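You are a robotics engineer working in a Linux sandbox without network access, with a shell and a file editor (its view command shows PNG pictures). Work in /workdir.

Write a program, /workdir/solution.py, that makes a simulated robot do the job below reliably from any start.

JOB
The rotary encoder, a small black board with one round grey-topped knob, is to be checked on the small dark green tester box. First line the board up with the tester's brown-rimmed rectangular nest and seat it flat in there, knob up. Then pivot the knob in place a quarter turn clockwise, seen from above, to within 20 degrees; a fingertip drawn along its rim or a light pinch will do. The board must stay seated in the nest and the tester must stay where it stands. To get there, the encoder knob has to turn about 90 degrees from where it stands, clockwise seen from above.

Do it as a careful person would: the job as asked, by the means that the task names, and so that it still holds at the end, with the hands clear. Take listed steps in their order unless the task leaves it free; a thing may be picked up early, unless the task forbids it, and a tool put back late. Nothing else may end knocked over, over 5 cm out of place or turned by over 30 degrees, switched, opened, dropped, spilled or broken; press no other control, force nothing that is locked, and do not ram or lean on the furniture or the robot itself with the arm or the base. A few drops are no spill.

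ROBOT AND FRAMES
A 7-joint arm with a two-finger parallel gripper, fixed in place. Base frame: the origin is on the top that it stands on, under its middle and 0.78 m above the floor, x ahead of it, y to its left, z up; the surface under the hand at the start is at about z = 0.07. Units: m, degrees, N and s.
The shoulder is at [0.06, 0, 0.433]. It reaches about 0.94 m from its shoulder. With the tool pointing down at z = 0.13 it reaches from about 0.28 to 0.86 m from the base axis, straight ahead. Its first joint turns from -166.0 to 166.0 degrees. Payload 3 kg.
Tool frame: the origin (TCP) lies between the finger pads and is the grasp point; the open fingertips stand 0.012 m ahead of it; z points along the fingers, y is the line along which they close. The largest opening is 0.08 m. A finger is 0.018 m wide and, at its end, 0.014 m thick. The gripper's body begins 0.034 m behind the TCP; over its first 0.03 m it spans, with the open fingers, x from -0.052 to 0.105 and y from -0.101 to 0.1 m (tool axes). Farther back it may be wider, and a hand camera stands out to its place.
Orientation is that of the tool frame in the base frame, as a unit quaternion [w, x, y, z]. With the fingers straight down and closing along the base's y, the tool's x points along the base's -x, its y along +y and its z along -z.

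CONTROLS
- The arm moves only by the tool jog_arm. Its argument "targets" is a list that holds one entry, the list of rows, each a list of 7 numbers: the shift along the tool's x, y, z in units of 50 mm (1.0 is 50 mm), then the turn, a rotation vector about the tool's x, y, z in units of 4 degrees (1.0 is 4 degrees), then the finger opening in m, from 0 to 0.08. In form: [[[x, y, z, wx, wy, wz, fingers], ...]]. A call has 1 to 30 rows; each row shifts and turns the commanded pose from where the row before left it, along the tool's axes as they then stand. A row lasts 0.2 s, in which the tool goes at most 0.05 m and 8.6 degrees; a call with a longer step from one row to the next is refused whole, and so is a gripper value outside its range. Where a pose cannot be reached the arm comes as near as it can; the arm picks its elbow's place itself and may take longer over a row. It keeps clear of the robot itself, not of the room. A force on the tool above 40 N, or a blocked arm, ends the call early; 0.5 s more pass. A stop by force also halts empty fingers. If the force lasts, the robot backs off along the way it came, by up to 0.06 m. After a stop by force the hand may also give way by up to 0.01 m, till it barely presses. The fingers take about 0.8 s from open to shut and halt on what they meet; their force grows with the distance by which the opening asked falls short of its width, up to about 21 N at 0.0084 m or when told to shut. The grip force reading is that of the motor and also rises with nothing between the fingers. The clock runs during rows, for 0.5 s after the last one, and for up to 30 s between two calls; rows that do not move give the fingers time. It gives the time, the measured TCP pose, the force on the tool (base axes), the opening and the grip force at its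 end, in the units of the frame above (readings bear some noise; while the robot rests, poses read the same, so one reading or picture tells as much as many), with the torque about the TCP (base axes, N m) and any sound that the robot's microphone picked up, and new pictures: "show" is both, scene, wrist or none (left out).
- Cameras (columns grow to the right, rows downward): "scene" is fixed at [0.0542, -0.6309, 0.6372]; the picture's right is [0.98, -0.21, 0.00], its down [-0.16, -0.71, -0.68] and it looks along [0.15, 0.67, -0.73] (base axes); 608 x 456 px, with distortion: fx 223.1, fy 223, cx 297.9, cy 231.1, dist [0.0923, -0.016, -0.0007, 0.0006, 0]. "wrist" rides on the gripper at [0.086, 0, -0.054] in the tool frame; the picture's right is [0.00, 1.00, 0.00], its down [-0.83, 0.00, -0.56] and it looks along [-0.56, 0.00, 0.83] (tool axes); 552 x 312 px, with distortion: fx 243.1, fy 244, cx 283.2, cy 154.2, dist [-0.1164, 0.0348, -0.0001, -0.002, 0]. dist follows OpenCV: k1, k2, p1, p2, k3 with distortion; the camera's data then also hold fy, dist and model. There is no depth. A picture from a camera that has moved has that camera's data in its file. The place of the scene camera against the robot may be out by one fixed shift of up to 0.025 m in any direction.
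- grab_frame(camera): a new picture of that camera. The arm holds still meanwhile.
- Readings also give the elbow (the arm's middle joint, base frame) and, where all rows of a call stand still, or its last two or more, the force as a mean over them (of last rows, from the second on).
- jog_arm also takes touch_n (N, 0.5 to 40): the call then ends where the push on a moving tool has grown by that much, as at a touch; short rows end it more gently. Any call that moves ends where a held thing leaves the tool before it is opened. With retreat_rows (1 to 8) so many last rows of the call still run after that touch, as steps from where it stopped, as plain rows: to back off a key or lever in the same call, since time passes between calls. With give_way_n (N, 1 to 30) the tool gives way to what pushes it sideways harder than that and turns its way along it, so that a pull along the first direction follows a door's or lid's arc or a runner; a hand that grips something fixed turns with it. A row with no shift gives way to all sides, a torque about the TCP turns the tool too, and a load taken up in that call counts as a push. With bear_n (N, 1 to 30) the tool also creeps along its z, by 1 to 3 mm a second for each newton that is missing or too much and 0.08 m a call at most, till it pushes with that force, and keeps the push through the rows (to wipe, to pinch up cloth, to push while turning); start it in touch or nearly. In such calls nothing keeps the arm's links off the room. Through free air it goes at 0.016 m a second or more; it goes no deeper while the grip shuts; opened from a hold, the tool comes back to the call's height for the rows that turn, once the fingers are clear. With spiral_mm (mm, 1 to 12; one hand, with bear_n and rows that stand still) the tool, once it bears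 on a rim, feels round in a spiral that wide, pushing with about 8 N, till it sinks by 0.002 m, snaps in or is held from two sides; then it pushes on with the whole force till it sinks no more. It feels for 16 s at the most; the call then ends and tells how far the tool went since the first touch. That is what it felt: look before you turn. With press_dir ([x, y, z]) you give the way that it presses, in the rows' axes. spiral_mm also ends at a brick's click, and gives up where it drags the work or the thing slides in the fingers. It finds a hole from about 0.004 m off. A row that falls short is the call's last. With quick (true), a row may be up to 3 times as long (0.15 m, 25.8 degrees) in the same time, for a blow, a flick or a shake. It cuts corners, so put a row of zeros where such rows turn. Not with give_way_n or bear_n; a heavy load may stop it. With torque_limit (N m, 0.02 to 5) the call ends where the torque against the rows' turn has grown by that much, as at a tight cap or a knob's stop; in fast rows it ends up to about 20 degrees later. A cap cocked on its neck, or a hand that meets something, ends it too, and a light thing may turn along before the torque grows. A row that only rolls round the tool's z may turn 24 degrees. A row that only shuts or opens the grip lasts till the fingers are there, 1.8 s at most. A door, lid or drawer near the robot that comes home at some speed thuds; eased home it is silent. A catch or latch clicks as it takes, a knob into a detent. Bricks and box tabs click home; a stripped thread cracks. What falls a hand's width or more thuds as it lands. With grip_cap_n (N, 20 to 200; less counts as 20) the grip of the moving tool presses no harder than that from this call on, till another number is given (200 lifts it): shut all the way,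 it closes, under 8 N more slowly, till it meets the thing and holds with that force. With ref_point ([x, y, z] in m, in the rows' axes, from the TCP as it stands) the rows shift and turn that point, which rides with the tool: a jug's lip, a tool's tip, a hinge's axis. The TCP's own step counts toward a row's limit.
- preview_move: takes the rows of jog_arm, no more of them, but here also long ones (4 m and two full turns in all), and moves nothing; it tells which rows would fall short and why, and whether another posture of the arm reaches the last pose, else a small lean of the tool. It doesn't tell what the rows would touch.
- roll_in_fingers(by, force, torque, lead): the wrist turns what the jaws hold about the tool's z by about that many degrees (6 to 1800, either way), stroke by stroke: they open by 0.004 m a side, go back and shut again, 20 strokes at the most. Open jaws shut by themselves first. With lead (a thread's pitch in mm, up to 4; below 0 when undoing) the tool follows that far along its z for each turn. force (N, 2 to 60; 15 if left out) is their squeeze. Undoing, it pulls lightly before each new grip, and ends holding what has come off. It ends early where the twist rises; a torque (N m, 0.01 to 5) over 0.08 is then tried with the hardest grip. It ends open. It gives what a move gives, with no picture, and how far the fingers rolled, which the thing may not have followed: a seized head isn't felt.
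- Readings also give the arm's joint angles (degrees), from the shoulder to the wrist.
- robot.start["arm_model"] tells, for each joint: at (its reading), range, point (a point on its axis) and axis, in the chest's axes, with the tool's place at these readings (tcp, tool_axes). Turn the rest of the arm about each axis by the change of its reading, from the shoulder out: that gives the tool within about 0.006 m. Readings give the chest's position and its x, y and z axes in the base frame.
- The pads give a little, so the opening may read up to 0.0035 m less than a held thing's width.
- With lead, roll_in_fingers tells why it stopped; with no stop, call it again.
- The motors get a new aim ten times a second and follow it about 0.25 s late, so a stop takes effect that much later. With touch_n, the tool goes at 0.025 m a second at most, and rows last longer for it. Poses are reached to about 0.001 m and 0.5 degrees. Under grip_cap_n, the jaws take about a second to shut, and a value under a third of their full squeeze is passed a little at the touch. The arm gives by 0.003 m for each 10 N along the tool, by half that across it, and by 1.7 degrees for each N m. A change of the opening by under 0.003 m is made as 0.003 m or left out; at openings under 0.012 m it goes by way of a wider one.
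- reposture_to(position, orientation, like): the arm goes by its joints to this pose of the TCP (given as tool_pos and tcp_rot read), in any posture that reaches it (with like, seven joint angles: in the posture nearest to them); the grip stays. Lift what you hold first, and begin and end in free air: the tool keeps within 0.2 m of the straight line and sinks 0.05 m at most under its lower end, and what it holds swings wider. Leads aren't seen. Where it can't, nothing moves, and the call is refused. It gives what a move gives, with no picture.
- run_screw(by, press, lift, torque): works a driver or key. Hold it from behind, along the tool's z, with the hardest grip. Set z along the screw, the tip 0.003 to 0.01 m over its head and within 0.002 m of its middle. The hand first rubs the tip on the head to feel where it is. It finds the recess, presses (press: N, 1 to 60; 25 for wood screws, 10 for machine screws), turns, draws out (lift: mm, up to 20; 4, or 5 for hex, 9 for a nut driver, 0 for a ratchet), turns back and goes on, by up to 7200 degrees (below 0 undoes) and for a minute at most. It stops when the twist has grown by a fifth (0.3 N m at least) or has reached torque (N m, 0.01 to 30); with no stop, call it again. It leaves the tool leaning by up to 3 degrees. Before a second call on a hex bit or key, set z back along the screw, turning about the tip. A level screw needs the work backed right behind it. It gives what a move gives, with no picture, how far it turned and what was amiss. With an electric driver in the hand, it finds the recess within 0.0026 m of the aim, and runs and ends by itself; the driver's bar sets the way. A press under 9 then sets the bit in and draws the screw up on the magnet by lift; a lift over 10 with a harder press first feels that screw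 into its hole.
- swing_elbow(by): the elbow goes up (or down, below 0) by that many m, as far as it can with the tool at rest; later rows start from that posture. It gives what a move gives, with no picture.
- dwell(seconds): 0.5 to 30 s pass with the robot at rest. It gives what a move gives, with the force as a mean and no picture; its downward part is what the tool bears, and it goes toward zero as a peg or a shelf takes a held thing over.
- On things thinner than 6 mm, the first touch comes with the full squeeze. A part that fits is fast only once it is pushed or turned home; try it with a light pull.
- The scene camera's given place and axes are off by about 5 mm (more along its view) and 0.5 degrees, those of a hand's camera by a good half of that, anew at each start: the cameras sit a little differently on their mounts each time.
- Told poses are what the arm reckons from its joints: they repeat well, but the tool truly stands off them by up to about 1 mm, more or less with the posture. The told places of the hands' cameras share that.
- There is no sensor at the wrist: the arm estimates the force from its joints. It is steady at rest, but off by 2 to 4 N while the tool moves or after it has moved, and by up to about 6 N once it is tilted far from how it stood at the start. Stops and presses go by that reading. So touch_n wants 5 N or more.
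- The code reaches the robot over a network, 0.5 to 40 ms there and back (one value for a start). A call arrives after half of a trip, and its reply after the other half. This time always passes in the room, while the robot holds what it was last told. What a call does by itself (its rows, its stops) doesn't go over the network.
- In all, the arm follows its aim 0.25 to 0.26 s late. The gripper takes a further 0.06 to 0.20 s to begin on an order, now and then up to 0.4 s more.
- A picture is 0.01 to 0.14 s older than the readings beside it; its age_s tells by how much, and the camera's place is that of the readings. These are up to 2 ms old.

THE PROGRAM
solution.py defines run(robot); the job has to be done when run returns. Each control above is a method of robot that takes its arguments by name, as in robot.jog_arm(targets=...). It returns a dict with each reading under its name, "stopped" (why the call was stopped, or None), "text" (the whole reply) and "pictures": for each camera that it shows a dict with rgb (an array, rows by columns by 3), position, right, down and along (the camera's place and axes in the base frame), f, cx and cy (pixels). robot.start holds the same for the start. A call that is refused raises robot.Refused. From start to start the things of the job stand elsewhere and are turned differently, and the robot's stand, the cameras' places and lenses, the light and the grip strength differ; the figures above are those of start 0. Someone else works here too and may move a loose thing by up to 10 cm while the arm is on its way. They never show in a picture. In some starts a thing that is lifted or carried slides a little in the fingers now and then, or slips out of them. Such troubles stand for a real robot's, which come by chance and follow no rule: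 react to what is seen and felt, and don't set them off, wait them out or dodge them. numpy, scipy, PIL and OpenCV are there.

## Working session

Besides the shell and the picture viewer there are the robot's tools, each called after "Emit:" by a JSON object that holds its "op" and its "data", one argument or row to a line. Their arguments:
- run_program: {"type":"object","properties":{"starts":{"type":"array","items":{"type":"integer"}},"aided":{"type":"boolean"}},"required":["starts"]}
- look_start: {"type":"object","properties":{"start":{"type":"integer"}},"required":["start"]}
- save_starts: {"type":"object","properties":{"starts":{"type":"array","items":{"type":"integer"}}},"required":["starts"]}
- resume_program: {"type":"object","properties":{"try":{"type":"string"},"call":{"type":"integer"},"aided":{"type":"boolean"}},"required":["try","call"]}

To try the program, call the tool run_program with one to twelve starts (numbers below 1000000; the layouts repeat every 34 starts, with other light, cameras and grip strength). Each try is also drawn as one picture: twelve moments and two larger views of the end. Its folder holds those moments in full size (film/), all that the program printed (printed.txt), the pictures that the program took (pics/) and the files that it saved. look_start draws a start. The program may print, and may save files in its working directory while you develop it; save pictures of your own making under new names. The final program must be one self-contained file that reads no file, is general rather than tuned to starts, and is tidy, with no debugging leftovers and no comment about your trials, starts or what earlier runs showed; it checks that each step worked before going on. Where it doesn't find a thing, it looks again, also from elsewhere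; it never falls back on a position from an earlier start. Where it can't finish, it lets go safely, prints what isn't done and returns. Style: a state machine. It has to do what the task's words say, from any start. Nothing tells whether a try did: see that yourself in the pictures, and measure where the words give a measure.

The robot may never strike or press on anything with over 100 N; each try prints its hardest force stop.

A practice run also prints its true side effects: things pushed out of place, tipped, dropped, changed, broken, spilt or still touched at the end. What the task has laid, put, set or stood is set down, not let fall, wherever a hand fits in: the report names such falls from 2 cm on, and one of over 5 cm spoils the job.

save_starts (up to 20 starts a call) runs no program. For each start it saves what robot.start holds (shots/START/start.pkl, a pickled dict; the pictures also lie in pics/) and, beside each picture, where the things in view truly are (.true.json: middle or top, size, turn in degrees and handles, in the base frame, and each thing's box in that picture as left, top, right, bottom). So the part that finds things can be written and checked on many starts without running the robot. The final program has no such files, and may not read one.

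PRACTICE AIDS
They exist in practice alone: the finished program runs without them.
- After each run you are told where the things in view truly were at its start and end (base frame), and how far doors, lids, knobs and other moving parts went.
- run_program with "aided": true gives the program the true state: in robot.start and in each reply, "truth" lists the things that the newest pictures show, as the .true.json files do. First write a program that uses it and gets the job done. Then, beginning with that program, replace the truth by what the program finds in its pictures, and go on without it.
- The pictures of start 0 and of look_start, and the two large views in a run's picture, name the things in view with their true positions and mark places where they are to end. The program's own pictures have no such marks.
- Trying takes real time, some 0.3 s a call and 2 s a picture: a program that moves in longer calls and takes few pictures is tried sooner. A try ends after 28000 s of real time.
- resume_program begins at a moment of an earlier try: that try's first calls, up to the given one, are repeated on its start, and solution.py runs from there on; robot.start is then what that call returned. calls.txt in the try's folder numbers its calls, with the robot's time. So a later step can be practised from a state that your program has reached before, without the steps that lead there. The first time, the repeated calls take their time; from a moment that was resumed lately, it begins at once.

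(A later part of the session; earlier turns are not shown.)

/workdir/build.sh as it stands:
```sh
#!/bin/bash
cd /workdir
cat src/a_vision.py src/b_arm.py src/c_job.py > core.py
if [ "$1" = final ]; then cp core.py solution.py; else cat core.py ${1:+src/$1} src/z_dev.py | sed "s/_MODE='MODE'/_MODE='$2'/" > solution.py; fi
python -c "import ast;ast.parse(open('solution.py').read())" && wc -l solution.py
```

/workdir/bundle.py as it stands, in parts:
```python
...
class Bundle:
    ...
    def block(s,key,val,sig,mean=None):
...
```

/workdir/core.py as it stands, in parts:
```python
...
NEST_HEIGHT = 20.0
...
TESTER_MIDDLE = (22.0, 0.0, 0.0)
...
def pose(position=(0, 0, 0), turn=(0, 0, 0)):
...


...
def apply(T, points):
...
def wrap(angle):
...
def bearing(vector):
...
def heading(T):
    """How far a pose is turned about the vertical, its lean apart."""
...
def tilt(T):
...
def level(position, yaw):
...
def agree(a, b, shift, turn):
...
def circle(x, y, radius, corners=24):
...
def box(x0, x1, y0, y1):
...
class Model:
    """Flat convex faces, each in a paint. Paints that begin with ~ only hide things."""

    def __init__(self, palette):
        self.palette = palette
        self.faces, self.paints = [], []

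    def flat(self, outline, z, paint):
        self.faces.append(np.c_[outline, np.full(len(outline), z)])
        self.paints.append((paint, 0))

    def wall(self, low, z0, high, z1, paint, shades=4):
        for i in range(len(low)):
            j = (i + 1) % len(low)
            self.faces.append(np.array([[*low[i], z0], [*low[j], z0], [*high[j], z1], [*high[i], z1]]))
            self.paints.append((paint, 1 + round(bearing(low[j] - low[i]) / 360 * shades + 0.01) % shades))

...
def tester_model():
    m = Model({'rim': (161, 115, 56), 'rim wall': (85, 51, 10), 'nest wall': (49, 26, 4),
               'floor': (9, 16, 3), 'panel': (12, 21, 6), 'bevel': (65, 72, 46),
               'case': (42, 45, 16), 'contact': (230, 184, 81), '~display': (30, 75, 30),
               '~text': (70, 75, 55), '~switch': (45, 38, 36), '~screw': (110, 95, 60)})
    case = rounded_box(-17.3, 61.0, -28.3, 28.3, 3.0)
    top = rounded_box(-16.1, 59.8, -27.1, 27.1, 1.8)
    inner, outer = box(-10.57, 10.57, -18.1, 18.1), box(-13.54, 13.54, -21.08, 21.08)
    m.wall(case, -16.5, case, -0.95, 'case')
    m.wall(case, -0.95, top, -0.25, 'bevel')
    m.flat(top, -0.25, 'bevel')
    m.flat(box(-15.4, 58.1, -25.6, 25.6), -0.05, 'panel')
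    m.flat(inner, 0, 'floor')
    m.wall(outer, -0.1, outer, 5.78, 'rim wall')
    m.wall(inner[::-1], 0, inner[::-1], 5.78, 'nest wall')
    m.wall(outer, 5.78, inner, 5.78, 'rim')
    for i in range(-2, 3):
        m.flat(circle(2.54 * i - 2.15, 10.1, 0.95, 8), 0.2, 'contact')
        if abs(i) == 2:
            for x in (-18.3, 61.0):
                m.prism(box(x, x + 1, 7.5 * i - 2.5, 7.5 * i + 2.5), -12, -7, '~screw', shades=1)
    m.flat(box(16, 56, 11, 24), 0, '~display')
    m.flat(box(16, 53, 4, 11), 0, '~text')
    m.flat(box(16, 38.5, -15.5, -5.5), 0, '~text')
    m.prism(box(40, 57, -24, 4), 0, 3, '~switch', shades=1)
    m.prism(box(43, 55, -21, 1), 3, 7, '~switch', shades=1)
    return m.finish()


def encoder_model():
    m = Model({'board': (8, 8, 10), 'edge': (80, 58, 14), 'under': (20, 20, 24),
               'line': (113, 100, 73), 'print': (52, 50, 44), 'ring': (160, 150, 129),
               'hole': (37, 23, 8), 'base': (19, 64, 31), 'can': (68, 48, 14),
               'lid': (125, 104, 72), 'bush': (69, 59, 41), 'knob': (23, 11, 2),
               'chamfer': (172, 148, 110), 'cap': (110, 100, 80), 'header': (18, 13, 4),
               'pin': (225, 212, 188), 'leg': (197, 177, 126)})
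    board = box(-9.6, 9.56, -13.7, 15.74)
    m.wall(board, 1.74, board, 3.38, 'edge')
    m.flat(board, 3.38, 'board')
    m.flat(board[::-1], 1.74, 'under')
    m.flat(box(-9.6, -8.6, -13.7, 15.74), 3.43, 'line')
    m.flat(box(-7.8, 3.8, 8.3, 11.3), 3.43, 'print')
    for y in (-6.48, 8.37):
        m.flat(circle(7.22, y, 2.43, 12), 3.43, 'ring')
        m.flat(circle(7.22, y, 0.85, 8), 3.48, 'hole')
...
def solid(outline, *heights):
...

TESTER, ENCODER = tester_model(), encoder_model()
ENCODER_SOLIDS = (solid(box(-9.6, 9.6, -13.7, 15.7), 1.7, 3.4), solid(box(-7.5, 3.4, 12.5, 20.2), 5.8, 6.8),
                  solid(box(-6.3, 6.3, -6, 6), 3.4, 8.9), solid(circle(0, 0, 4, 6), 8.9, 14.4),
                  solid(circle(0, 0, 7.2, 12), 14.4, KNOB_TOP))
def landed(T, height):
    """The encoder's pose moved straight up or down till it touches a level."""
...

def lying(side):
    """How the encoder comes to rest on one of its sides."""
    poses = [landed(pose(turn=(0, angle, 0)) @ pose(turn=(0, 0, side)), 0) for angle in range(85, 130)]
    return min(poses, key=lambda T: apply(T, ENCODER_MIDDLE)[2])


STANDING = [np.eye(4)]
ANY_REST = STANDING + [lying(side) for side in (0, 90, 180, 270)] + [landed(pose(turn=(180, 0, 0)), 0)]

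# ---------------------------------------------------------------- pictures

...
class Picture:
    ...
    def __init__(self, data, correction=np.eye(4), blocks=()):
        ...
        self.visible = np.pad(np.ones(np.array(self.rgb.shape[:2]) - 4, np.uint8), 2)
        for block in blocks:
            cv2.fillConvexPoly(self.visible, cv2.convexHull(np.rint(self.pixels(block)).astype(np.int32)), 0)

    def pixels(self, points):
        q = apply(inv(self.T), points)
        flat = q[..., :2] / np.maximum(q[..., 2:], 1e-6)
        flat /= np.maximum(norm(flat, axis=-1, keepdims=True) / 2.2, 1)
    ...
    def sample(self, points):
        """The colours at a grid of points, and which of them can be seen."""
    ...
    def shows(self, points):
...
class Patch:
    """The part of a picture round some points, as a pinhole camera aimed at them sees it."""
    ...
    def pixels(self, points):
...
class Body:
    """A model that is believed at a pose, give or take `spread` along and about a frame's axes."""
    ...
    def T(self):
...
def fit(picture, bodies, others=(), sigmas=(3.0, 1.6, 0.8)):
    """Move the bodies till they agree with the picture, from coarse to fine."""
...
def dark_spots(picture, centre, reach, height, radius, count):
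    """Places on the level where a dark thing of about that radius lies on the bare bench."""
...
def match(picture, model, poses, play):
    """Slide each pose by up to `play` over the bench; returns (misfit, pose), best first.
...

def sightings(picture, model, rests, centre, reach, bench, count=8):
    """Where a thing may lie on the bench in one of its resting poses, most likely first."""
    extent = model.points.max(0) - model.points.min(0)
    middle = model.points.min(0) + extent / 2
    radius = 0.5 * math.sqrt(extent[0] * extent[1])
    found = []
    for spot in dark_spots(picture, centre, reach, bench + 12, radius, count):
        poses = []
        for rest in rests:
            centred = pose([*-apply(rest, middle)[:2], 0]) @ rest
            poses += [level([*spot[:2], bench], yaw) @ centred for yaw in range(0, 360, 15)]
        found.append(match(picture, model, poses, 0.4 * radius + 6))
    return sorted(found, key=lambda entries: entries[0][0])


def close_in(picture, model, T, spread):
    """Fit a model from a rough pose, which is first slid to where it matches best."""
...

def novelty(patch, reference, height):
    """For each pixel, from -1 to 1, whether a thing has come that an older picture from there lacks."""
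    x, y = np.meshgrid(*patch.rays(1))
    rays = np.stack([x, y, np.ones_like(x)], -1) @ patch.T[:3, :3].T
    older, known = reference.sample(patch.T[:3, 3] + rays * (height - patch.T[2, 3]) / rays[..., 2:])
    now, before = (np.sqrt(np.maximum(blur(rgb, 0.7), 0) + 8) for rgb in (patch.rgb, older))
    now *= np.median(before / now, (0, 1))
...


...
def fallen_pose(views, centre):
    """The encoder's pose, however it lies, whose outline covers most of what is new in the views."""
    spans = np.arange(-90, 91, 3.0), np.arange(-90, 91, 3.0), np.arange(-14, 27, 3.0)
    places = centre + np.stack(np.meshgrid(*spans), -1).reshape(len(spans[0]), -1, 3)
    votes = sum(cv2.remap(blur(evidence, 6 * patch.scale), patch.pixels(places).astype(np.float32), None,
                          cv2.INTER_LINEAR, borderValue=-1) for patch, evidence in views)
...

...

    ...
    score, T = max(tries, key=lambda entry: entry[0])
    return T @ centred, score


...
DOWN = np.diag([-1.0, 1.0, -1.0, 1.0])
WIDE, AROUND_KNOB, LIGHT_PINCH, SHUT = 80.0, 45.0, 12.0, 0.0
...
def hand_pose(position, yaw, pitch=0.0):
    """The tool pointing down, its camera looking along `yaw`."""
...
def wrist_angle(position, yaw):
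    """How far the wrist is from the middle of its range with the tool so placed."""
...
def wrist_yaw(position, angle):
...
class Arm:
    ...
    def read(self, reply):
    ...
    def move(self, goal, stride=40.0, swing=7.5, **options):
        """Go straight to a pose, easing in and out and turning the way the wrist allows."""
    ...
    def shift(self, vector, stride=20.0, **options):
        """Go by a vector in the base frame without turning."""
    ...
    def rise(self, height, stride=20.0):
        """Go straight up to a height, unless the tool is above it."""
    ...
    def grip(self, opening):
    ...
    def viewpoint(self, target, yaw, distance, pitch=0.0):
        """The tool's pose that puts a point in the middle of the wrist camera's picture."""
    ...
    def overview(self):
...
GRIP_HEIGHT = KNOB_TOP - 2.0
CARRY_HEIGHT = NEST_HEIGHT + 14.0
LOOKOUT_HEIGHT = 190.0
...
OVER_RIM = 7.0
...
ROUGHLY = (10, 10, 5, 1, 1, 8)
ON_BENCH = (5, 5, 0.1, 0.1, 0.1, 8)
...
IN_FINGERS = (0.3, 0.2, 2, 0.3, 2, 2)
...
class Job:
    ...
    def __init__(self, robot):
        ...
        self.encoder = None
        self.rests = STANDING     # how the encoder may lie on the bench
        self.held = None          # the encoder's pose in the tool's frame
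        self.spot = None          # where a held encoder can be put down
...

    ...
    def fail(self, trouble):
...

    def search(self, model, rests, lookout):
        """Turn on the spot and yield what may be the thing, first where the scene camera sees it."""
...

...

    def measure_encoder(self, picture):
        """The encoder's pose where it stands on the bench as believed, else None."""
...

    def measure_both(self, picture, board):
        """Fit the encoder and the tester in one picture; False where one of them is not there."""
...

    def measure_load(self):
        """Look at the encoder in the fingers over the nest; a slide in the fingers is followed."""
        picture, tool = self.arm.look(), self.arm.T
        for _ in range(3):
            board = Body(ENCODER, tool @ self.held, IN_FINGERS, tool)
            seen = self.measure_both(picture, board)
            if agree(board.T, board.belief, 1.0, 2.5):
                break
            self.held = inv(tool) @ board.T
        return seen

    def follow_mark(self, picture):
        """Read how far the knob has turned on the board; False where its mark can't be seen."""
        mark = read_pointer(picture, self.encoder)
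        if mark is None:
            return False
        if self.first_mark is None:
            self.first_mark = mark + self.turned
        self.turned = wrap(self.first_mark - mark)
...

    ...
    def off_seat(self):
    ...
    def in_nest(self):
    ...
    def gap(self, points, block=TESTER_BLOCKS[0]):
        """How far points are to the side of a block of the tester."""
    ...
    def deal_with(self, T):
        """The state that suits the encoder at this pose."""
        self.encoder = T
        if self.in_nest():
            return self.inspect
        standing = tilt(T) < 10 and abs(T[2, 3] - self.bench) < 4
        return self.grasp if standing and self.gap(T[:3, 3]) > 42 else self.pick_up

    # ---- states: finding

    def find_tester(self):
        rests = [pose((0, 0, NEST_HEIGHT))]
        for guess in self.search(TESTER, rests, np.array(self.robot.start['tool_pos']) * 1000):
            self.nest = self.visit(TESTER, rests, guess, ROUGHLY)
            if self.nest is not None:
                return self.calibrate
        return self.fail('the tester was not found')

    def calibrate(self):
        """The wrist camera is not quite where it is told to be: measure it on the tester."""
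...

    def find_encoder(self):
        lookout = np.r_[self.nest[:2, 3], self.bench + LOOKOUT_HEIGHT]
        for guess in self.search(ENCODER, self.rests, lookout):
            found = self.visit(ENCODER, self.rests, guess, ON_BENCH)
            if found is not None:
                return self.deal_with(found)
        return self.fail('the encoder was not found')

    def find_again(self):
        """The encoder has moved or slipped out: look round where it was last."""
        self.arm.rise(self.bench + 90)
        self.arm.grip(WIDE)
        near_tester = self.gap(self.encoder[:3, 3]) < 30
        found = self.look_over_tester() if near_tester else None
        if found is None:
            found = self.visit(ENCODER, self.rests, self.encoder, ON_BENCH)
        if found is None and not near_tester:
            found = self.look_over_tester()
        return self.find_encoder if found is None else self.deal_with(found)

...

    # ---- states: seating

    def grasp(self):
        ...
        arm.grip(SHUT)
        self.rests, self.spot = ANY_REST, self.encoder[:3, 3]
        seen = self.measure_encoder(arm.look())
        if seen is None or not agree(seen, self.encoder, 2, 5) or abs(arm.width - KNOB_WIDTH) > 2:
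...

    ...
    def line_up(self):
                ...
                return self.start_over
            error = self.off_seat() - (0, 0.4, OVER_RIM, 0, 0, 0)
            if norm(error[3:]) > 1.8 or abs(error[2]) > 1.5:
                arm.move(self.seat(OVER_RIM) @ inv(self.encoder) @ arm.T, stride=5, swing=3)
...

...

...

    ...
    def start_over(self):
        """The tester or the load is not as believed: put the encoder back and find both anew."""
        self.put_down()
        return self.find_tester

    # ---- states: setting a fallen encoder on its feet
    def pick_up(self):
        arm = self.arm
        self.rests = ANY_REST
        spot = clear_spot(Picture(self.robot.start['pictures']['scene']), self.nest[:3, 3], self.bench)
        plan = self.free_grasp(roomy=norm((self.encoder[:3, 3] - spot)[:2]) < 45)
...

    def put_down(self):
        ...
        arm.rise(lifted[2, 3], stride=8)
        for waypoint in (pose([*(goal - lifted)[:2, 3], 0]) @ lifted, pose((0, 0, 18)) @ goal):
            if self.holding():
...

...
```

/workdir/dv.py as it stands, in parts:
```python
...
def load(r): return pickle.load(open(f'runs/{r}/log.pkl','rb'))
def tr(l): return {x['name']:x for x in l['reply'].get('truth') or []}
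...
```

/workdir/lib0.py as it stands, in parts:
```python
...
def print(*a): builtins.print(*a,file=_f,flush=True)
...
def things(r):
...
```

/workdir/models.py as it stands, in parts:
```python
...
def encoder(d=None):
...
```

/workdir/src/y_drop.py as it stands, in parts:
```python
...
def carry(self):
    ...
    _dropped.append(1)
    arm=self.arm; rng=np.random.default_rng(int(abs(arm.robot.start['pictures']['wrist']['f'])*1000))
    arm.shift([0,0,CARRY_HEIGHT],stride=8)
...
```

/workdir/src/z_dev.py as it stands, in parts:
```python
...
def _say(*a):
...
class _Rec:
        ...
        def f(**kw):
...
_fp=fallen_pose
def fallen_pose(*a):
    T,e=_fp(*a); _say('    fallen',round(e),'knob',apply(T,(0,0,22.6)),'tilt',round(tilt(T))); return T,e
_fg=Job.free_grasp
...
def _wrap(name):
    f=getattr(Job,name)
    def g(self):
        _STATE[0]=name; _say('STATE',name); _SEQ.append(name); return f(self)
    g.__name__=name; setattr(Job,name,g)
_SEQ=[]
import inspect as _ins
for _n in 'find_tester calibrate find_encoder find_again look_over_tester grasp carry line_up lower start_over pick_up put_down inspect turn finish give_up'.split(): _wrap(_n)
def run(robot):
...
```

View /workdir/view/z.png

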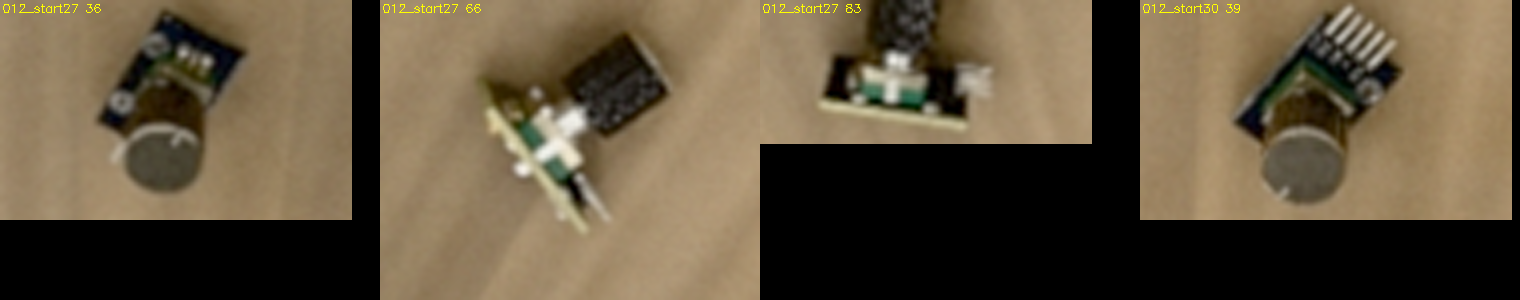

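```bash
cd /workdir && cat > d16.py <<'EOF'
from dv import *
import re
for r in sorted(os.listdir('runs')):
    if r<'005' or not os.path.exists(f'runs/{r}/log.pkl'): continue
    try: L=load(r)
    except Exception as e: continue
    out=[];ref=None
    for i,l in enumerate(L):
        rep=l['reply']
        if l['call']=='jog_arm' and rep.get('stopped') and 'left' in rep['stopped']: out.append(f'OUT@{l["state"]}'); ref=None
        if l['call']!='grab_frame': continue
        t=tr(l); w=rep['gripper_width']*1000
        if not 12<w<15.5 or 'encoder knob' not in t: ref=None; continue
        k=np.array(t['encoder knob']['centre'])*1000; e=t['rotary encoder']
        R=Rotation.from_quat(np.roll(rep['tcp_rot'],-1)).as_matrix(); d=R.T@(k-np.array(rep['tool_pos'])*1000)
        y=wrap(e['yaw']-heading(np.block([[R,np.zeros((3,1))],[np.zeros((1,3)),1]])@DOWN))
        if ref is None: ref=(d,y)
        elif abs(d[2]-ref[0][2])>1.8 or abs(wrap(y-ref[1]))>3 or e['tilt']>3: out.append(f'{l["state"]}:{(d-ref[0]).round(1)} y{wrap(y-ref[1]):.0f} t{e["tilt"]}')
    if out: print(r,*out)
EOF
python d16.py; for s in 28 29 31 32; do grep -E "fallen|plan|landing" runs/012_start$s/dbg.txt | cut -c1-170; grep -B1 fallen runs/012_start$s/dbg.txt | head -1 | cut -c1-120; done
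```

```text
    fallen 500 knob [ 347.11 -536.67  113.75] tilt 16
    plan False (array([ 347.65, -538.27,  119.92]), 'lean', 15, 'open', 45.0, 'held', array([ -0.62,   0.06, -28.99,   0.69,   1.36,  42.31]))
    landing (array([ 231.31, -513.3 ,   98.97]), 'lean', 2, 'tilt', 0)
  #41 pic wrist true enc [0.35, -0.528, 0.1] -27.0 16 knob [0.349, -0.535, 0.115] 0.0 nest [0.349, -0.532, 0.09] -45.0
    fallen 500 knob [ 331.28 -515.56  113.43] tilt 18
    plan False (array([ 331.81, -517.46,  119.51]), 'lean', 18, 'open', 45.0, 'held', array([ -0.05,   0.15, -29.  ,   0.38,  -0.02,  46.78]))
    landing (array([ 179.93, -478.  ,   97.85]), 'lean', 0, 'tilt', 0)
  #41 pic wrist true enc [0.331, -0.507, 0.1] -26.0 17 knob [0.33, -0.515, 0.115] -0.2 nest [0.329, -0.513, 0.09] -45.0
    fallen 519 knob [ 418.25 -604.28  114.41] tilt 17
    plan False (array([ 418.84, -606.16,  120.5 ]), 'lean', 18, 'open', 45.0, 'held', array([  0.26,   0.17, -29.  ,   0.14,  -0.75,  44.09]))
    landing (array([ 322.31, -501.53,   98.64]), 'lean', 0, 'tilt', 0)
  #41 pic wrist true enc [0.419, -0.597, 0.1] -27.0 16 knob [0.419, -0.604, 0.115] 0.2 nest [0.418, -0.602, 0.09] -45.0
    fallen 519 knob [ 350.81 -599.97  114.49] tilt 16
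    plan False (array([ 351.02, -601.63,  120.67]), 'lean', 15, 'open', 45.0, 'held', array([ -0.28,  -0.07, -29.  ,   0.13,   0.69,  49.1 ]))
    landing (array([ 214.94, -516.59,   99.07]), 'lean', 1, 'tilt', 0)
  #44 pic wrist true enc [0.352, -0.592, 0.1] -33.0 15 knob [0.35, -0.599, 0.115] -0.0 nest [0.349, -0.595, 0.09] -45.0Traceback (most recent call last):
  File "/workdir/d16.py", line 9, in <module>
    rep=l['reply']
        ~^^^^^^^^^
KeyError: 'reply'
```

```bash
cd /workdir && sed -i "s/        rep=l\['reply'\]/        if 'reply' not in l or 'state' not in l: continue\n        rep=l['reply']/" d16.py && python d16.py; python - <<'EOF'
from dv import *
for s in (28,29,31,32):
    L=load(f'012_start{s}'); print(L[0]['reply']['pictures']['wrist']['f'],[ (l['reply']['tool_pos'],l['reply']['stopped']) for l in L if l['state']=='carry'][1])
EOF
```

```text
243.1 ([0.3442, -0.5271, 0.1325], None)
243.1 ([0.3267, -0.5056, 0.1312], None)
243.1 ([0.4142, -0.597, 0.1312], None)
243.1 ([0.3463, -0.5891, 0.1323], None)Traceback (most recent call last):
  File "/workdir/d16.py", line 13, in <module>
    t=tr(l); w=rep['gripper_width']*1000
               ~~~^^^^^^^^^^^^^^^^^
KeyError: 'gripper_width'
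```

```bash
cd /workdir && sed -i "s/w=rep\['gripper_width'\]\*1000/w=l.get('width') or 0/; s/        R=Rotation.from_quat.*/        T=l['tool']; R=T[:3,:3]; d=R.T@(k-T[:3,3])/" d16.py && python d16.py; sed -i "s/int(abs(arm.robot.start\['pictures'\]\['wrist'\]\['f'\])\*1000)/int(arm.robot.start['pictures']['wrist']['rgb'].sum())/" src/y_drop.py; grep rng= src/y_drop.py
```

```text
008_start11 turn:[-0.2 -0.5 -0. ] y42 t1 turn:[-0.5 -0.8 -0.1] y93 t1
008_start12 OUT@carry turn:[0.8 0.3 0.2] y47 t6 turn:[ 0.6 -0.4 -0.2] y92 t6
008_start13 turn:[0.1 0.6 0.1] y43 t0 turn:[-0.7  0.2  0.2] y92 t1
008_start14 turn:[-0.3 -0.  -0. ] y46 t0 turn:[-0.7 -0.6 -0. ] y92 t0
008_start2 OUT@carry lower:[ 0.6 -0.2 -0.4] y3 t3 turn:[-0.1 -0.2  0.1] y43 t0 turn:[-0.8 -1.1 -0.1] y90 t0
008_start6 turn:[-0.1  0.5  0.1] y44 t1 turn:[ 0.1  0.7 -0.8] y92 t1
008_start8 turn:[ 0.7  0.6 -0. ] y48 t0 turn:[1.3 0.7 0. ] y94 t0
009_start15 turn:[ 0.  -1.3  0.1] y87 t0
009_start16 turn:[ 0.3  2.1 -0. ] y88 t0
009_start17 turn:[-1.2 -0.7 -0. ] y86 t0
009_start18 turn:[-1.3 -2.5 -0. ] y90 t0
009_start19 OUT@carry turn:[-0.8  2.3  0.1] y87 t0
009_start20 turn:[-0.5  1.2  0.2] y88 t0
009_start21 line_up:[ 1.6 -2.   3.1] y2 t0 line_up:[ 1.4 -1.8  2.7] y2 t0 line_up:[ 1.3 -2.1  2.7] y2 t0 lower:[ 1.  -1.7  3.4] y2 t0 turn:[ 1.5 -1.4  0.1] y88 t0
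009_start22 turn:[1.3 2.  0.2] y89 t0
009_start23 turn:[ 0.4 -0.5  0.1] y88 t0
009_start24 turn:[-1.  -0.5 -0.1] y87 t0
009_start25 line_up:[-0.1  0.5 -0.3] y3 t0 line_up:[-0.1  0.7  0.4] y4 t1 line_up:[-0.2  0.3  0.4] y3 t1 lower:[-0.2  0.7 -0. ] y3 t1 turn:[2.4 0.2 0.2] y87 t1
009_start26 turn:[1.4 1.2 0.1] y86 t1
010_start30 OUT@carry
012_start27 OUT@carry OUT@carry
012_start30 OUT@carry line_up:[-1.7 -2.6  7.9] y1 t0
    arm=self.arm; rng=np.random.default_rng(int(arm.robot.start['pictures']['wrist']['rgb'].sum()))
```

```bash
cd /workdir && cp -r src old/src_v3 && sed -n 350,374p src/a_vision.py
```

```text
                front = mask.view(bool) & (plane > near[y0:y1, x0:x1])
                np.copyto(near[y0:y1, x0:x1], plane, where=front)
                label[y0:y1, x0:x1][front] = first + model.labels[i]
            first += len(model.colours)
        return label, near

    def shrink(self, image):
        return cv2.resize(image.astype(np.float32), (self.w, self.h), interpolation=cv2.INTER_AREA)

    def slid(self, T, pixels):
        """The pose moved on the level so that its image shifts by so many pixels."""
        q = apply(inv(self.T), T[:3, 3])
        ray = self.T[:3, :3] @ np.r_[q[:2] / q[2] + np.array(pixels) / self.f, 1]
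        moved = T.copy()
        moved[:3, 3] = self.T[:3, 3] + ray * (T[2, 3] - self.T[2, 3]) / ray[2]
        return moved


# ------------------------------------------------------- fitting the models

class Comparison:
    """Posed models against a patch, each paint in the colour that suits the picture best."""

    COLOUR_HOLD, OUTLIER, PIXEL_ERROR = 1.0, 15.0, 60.0
```

```bash
cd /workdir && python - <<'EOF'
import re
def sub(path,old,new):
    s=open(path).read(); assert s.count(old)==1,(path,old,s.count(old)); open(path,'w').write(s.replace(old,new))
A='src/a_vision.py'; C='src/c_job.py'
sub(A,'''    """Flat convex faces, each in a paint. Paints that begin with ~ only hide things."""

    def __init__(self, palette):
        self.palette = palette
''','''    """Flat convex faces, each in a paint. Paints that begin with ~ only hide things.

    `stand` is the height of the model's frame over the bench.
    """

    def __init__(self, stand, palette):
        self.stand, self.palette = stand, palette
''')
sub(A,'''    m = Model({'rim': (161, 115, 56), 'rim wall': (85, 51, 10), 'nest wall': (49, 26, 4),
               'floor': (9, 16, 3), 'panel': (12, 21, 6), 'bevel': (65, 72, 46),
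               'case': (42, 45, 16), 'contact': (230, 184, 81), '~display': (30, 75, 30),
               '~text': (70, 75, 55), '~switch': (45, 38, 36), '~screw': (110, 95, 60)})
''','''    m = Model(NEST_HEIGHT, {
        'rim': (161, 115, 56), 'rim wall': (85, 51, 10), 'nest wall': (49, 26, 4), 'floor': (9, 16, 3),
        'panel': (12, 21, 6), 'bevel': (65, 72, 46), 'case': (42, 45, 16), 'contact': (230, 184, 81),
        '~display': (30, 75, 30), '~text': (70, 75, 55), '~switch': (45, 38, 36), '~screw': (110, 95, 60)})
''')
sub(A,'''    m = Model({'board': (8, 8, 10), 'edge': (80, 58, 14), 'under': (20, 20, 24),
               'line': (113, 100, 73), 'print': (52, 50, 44), 'ring': (160, 150, 129),
               'hole': (37, 23, 8), 'base': (19, 64, 31), 'can': (68, 48, 14),
               'lid': (125, 104, 72), 'bush': (69, 59, 41), 'knob': (23, 11, 2),
               'chamfer': (172, 148, 110), 'cap': (110, 100, 80), 'header': (18, 13, 4),
               'pin': (225, 212, 188), 'leg': (197, 177, 126)})
''','''    m = Model(0.0, {
        'board': (8, 8, 10), 'edge': (80, 58, 14), 'under': (20, 20, 24), 'line': (113, 100, 73),
        'print': (52, 50, 44), 'ring': (160, 150, 129), 'hole': (37, 23, 8), 'base': (19, 64, 31),
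        'can': (68, 48, 14), 'lid': (125, 104, 72), 'bush': (69, 59, 41), 'knob': (23, 11, 2),
        'chamfer': (172, 148, 110), 'cap': (110, 100, 80), 'header': (18, 13, 4),
        'pin': (225, 212, 188), 'leg': (197, 177, 126)})
''')
s=open(A).read()
i=s.index('def lying(side):'); j=s.index('# ---------------------------------------------------------------- pictures')
open(A,'w').write(s[:i]+s[j:])
sub(A,'''        for block in blocks:
            cv2.fillConvexPoly(self.visible, cv2.convexHull(np.rint(self.pixels(block)).astype(np.int32)), 0)
''','''        for block in blocks:
            self.hide(block)

    def hide(self, corners):
        cv2.fillConvexPoly(self.visible, cv2.convexHull(np.rint(self.pixels(corners)).astype(np.int32)), 0)
''')
sub(A,'''def sightings(picture, model, rests, centre, reach, bench, count=8):
    """Where a thing may lie on the bench in one of its resting poses, most likely first."""
    extent = model.points.max(0) - model.points.min(0)
    middle = model.points.min(0) + extent / 2
    radius = 0.5 * math.sqrt(extent[0] * extent[1])
    found = []
    for spot in dark_spots(picture, centre, reach, bench + 12, radius, count):
        poses = []
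        for rest in rests:
            centred = pose([*-apply(rest, middle)[:2], 0]) @ rest
            poses += [level([*spot[:2], bench], yaw) @ centred for yaw in range(0, 360, 15)]
        found.append(match(picture, model, poses, 0.4 * radius + 6))
''','''def sightings(picture, model, centre, reach, bench, count=8):
    """Where a thing may stand on the bench, most likely first."""
    extent = model.points.max(0) - model.points.min(0)
    centred = pose([*-(model.points.min(0) + extent / 2)[:2], model.stand])
    radius = 0.5 * math.sqrt(extent[0] * extent[1])
    found = []
    for spot in dark_spots(picture, centre, reach, bench + 12, radius, count):
        poses = [level([*spot[:2], bench], yaw) @ centred for yaw in range(0, 360, 15)]
        found.append(match(picture, model, poses, 0.4 * radius + 6))
''')
sub(A,'''def novelty(patch, reference, height):
    """For each pixel, from -1 to 1, whether a thing has come that an older picture from there lacks."""
    x, y = np.meshgrid(*patch.rays(1))
    rays = np.stack([x, y, np.ones_like(x)], -1) @ patch.T[:3, :3].T
    older, known = reference.sample(patch.T[:3, 3] + rays * (height - patch.T[2, 3]) / rays[..., 2:])
    now, before''','''def earlier(patch, reference, height):
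    """The patch as an older picture from about the same place shows it, and where it does."""
    x, y = np.meshgrid(*patch.rays(1))
    rays = np.stack([x, y, np.ones_like(x)], -1) @ patch.T[:3, :3].T
    return reference.sample(patch.T[:3, 3] + rays * (height - patch.T[2, 3]) / rays[..., 2:])


def novelty(patch, older, known=True):
    """For each pixel, from -1 to 1, whether a thing is there that the older colours lack."""
    now, before''')
sub(A,'''    """The encoder's pose, however it lies, whose outline covers most of what is new in the views."""''',
'''    """The encoder's pose, however it lies, whose outline covers most of what is new in the views.

    With it come the evidence that it covers and all the evidence that there is.
    """''')
sub(A,'''    return T @ centred, score
''','''    return T @ centred, score, np.mean([evidence.clip(0).sum() / patch.scale ** 2 for patch, evidence in views])
''')

sub(C,'''        self.rests = STANDING     # how the encoder may lie on the bench
''','')
s=open(C).read()
i=s.index('    def search(self'); j=s.index('    def measure_encoder')
s=s[:i]+'''    def look_at_bench(self):
        """A picture from the wrist that leaves out the tester, once that is found."""
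        picture = self.arm.look()
        if self.nest is not None:
            picture.hide(apply(self.nest, TESTER_HULL))
        return picture

    def search(self, model, lookout):
        """Turn on the spot and yield where the thing may be, first where the scene camera sees it."""
        arm = self.arm
        for limit in (0.27, 0.45, 0.7):
            arm.rise(lookout[2])
            hints = sightings(arm.overview(), model, (0, 0), 900, self.bench, 12)
            angles = [wrist_angle(lookout, bearing(found[0][1][:3, 3] - lookout)) for found in hints[:1]]
            for angle in angles + [-110, -37, 37, 110]:
                arm.rise(lookout[2])
                arm.move(hand_pose(lookout, wrist_yaw(lookout, angle)))
                for found in sightings(self.look_at_bench(), model, lookout, 600, self.bench):
                    if found[0][0] < limit:
                        yield found[0][1][:3, 3]

    def visit(self, place, angle=None):
        """Go and take a close picture of a place on the bench."""
        arm, place = self.arm, np.r_[place[:2], self.bench + 15]
        angle = 0.5 * wrist_angle(place, arm.yaw) if angle is None else angle
        goal = arm.viewpoint(place, wrist_yaw(place, angle), 190)
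        arm.rise(goal[2, 3])
        arm.move(goal)
        return self.look_at_bench()

    def recognise(self, picture, model, place, spread):
        """The thing's pose where a close picture shows it standing near a place, else None."""
        for found in sightings(picture, model, place, 170, self.bench, 4):
            guesses = []
            for misfit, T in found:
                if misfit < 0.8 and not any(agree(T, other, 30, 40) for other in guesses):
                    guesses.append(T)
            bodies = [close_in(picture, model, T, spread) for T in guesses[:4]]
            best = max(bodies, key=lambda body: body.likeness, default=None)
            if best and best.likeness > 0.75 and picture.shows(apply(best.T, model.points)) > 0.6:
                return best.T
        return None

    def look_on_bench(self):
        """The encoder's pose where it stands or lies on the bench near its last place, else None."""
        place = self.encoder[:3, 3]
        for angle in (None, -math.copysign(70, wrist_angle(place, self.arm.yaw))):
            picture = self.visit(place, angle)
            found = self.recognise(picture, ENCODER, place, ON_BENCH)
            if found is None and self.held is not None:
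                spots = dark_spots(picture, place, 110, self.bench + 12, 13, 1)
                found = self.look_round(spots[0]) if spots else None
            if found is not None:
                return found
        return None

    def look_round(self, spot):
        """The encoder's pose where it is the thing that lies at a spot on the bench, else None."""
        arm, views = self.arm, []
        side = math.copysign(1, wrist_angle(spot, arm.yaw))
        for angle in (90, 30, -30, -90):
            arm.move(arm.viewpoint(spot, wrist_yaw(spot, side * angle), 140))
            patch = Patch(self.look_at_bench(), spot + solid(circle(0, 0, 20), -12, 12), 20)
            views.append((patch, novelty(patch, np.full_like(patch.rgb, np.median(patch.rgb, (0, 1))))))
        T, evidence, total = fallen_pose(views, spot)
        return landed(T, self.bench) if evidence > max(200, 0.5 * total) else None

    def look_over_tester(self):
        """The encoder's pose where it lies on or beside the tester, else None."""
        arm, views = self.arm, []
        for older, nest in self.empty_views[::-1]:
            older = copy.copy(older)
            older.T = self.nest @ inv(nest) @ older.T
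            arm.move(older.T @ inv(arm.mount @ arm.correction))
            patch = Patch(arm.look(), apply(self.nest, TESTER.points), 55)
            views.append((patch, novelty(patch, *earlier(patch, older, self.nest[2, 3]))))
        T, evidence, _ = fallen_pose(views, apply(self.nest, TESTER_MIDDLE))
        return T if evidence > 200 else None

'''+s[j:]
i=s.index('    def measure_load'); j=s.index('    def follow_mark')
s=s[:i]+'''    def measure_load(self):
        """Look at the encoder in the fingers over the nest; a slide in the fingers is followed."""
        picture, tool = self.arm.look(), self.arm.T
        boards = [Body(ENCODER, tool @ pose((0, 0, slide)) @ self.held, IN_FINGERS, tool) for slide in (0, 4, 8, 12)]
        for board in boards:
            fit(picture, [board], [(TESTER, self.nest)], sigmas=(2.0, 0.8))
        held = inv(tool) @ max(boards, key=lambda board: board.likeness + 0.04 * (board is boards[0])).belief
        for _ in range(3):
            board = Body(ENCODER, tool @ held, IN_FINGERS, tool)
            if not self.measure_both(picture, board):
                return False
            if agree(board.T, board.belief, 1.0, 2.5):
                break
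            held = inv(tool) @ board.T
        self.held = held
        return True

'''+s[j:]
i=s.index('    def find_tester'); j=s.index('    def calibrate')
s=s[:i]+'''    def find_tester(self):
        self.nest = None
        for place in self.search(TESTER, np.array(self.robot.start['tool_pos']) * 1000):
            self.nest = self.recognise(self.visit(place), TESTER, place, ROUGHLY)
            if self.nest is not None:
                return self.calibrate
        return self.fail('the tester was not found')

'''+s[j:]
i=s.index('    def find_encoder'); j=s.index('    # ---- states: seating')
s=s[:i]+'''    def find_encoder(self):
        for place in self.search(ENCODER, np.r_[self.nest[:2, 3], self.bench + LOOKOUT_HEIGHT]):
            found = self.recognise(self.visit(place), ENCODER, place, ON_BENCH)
            if found is not None:
                return self.deal_with(found)
        return self.fail('the encoder was not found')

    def find_again(self):
        """The encoder has moved or slipped out: look round where it was last."""
        self.arm.rise(self.bench + 90)
        self.arm.grip(WIDE)
        looks = [self.look_on_bench, self.look_over_tester]
        for look in looks if self.gap(self.encoder[:3, 3]) > 30 else looks[::-1]:
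            found = look()
            if found is not None:
                return self.deal_with(found)
        return self.find_encoder

'''+s[j:]
open(C,'w').write(s)
sub(C,"        self.rests, self.spot = ANY_REST, self.encoder[:3, 3]\n","        self.spot = self.encoder[:3, 3]\n")
sub(C,"        self.rests = ANY_REST\n","")
sub(C,'''            error = self.off_seat() - (0, 0.4, OVER_RIM, 0, 0, 0)
''','''            if self.in_nest():
                arm.grip(AROUND_KNOB)
                return self.inspect
            error = self.off_seat() - (0, 0.4, OVER_RIM, 0, 0, 0)
            if error[2] < -1.5:
                arm.shift([0, 0, -error[2]], stride=3)
                continue
''')
sub(C,"abs(error[2]) > 1.5:","error[2] > 1.5:")
sub(C,'''        self.put_down()
        return self.find_tester
''','''        self.arm.rise(self.bench + CARRY_HEIGHT + GRIP_HEIGHT + 10, stride=8)
        self.put_down()
        return self.find_tester
''')
sub(C,'''        for waypoint in (pose([*(goal - lifted)[:2, 3], 0]) @ lifted, pose((0, 0, 18)) @ goal):''',
'''        for waypoint in (pose([*(goal - arm.T)[:2, 3], 0]) @ arm.T, pose((0, 0, 18)) @ goal):''')
sub(A,"TESTER, ENCODER = tester_model(), encoder_model()\n","TESTER, ENCODER = tester_model(), encoder_model()\nTESTER_HULL = solid(box(-21, 64, -32, 32), -NEST_HEIGHT, 6)\n")
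Z='src/z_dev.py'
sub(Z,"T,e=_fp(*a); _say('    fallen',round(e),'knob',apply(T,(0,0,22.6)),'tilt',round(tilt(T))); return T,e","T,e,t=_fp(*a); _say('    fallen',round(e),'of',round(t),'knob',apply(T,(0,0,22.6)),'tilt',round(tilt(T))); return T,e,t")
sub(Z,"look_over_tester grasp","look_over_tester look_round grasp")
sub(Z,"def g(self):","def g(self,*a):")
sub(Z,"return f(self)\n","return f(self,*a)\n")
EOF
./build.sh y_drop.py bench; python -m pyflakes core.py 2>/dev/null; cat d13.py
```

```text
1350 solution.py
exec(open('dv.py').read())
def views(r):
    L=load(r); c=[l for i,l in pics(L) if l['state']=='carry'][::-1]; refs=[l for i,l in pics(L) if l['state']=='calibrate'][-4:]
    corr=c[0]['corr']; nest=c[0]['nest']
    return [(P(l),P({**q,'corr':corr})) for l,q in zip(c,refs)],nest,c
ims=[]
for r in sys.argv[1:]:
    V,nest,c=views(r); t0=time.time(); vs=[]
    for pic,ref in V:
        patch=Patch(pic,apply(nest,TESTER.points),45); vs.append((patch,novelty(patch,ref,nest[2,3])))
    T,sc=fallen_pose(vs,apply(nest,TESTER_MIDDLE)); t={}
    for l in c: t.update(tr(l))
    off=nest[:3,3]-np.array(t['encoder nest']['top'])*1000
    print(r,'score',round(sc),'knob err',apply(T,(0,0,22.6))-off-np.array(t['encoder knob']['centre'])*1000,'mid err',apply(T,(0,3.2,7))-off-np.array(t['rotary encoder']['centre'])*1000,'tilt',round(tilt(T)),t['rotary encoder']['tilt'],round(time.time()-t0))
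    for patch,e in vs[:2]:
        lab,_=patch.draw([(ENCODER,T)],2); im=cv2.resize(gm(patch.rgb),None,fx=2,fy=2,interpolation=cv2.INTER_CUBIC)
        m=lab>0; im[m!=grow(m,1)]=(0,0,255); u=patch.pixels(apply(T,ENCODER_MIDDLE))*2
        ims.append(label(cv2.getRectSubPix(im,(170,170),tuple(map(float,u))),r[4:]))
grid(ims,8)
```

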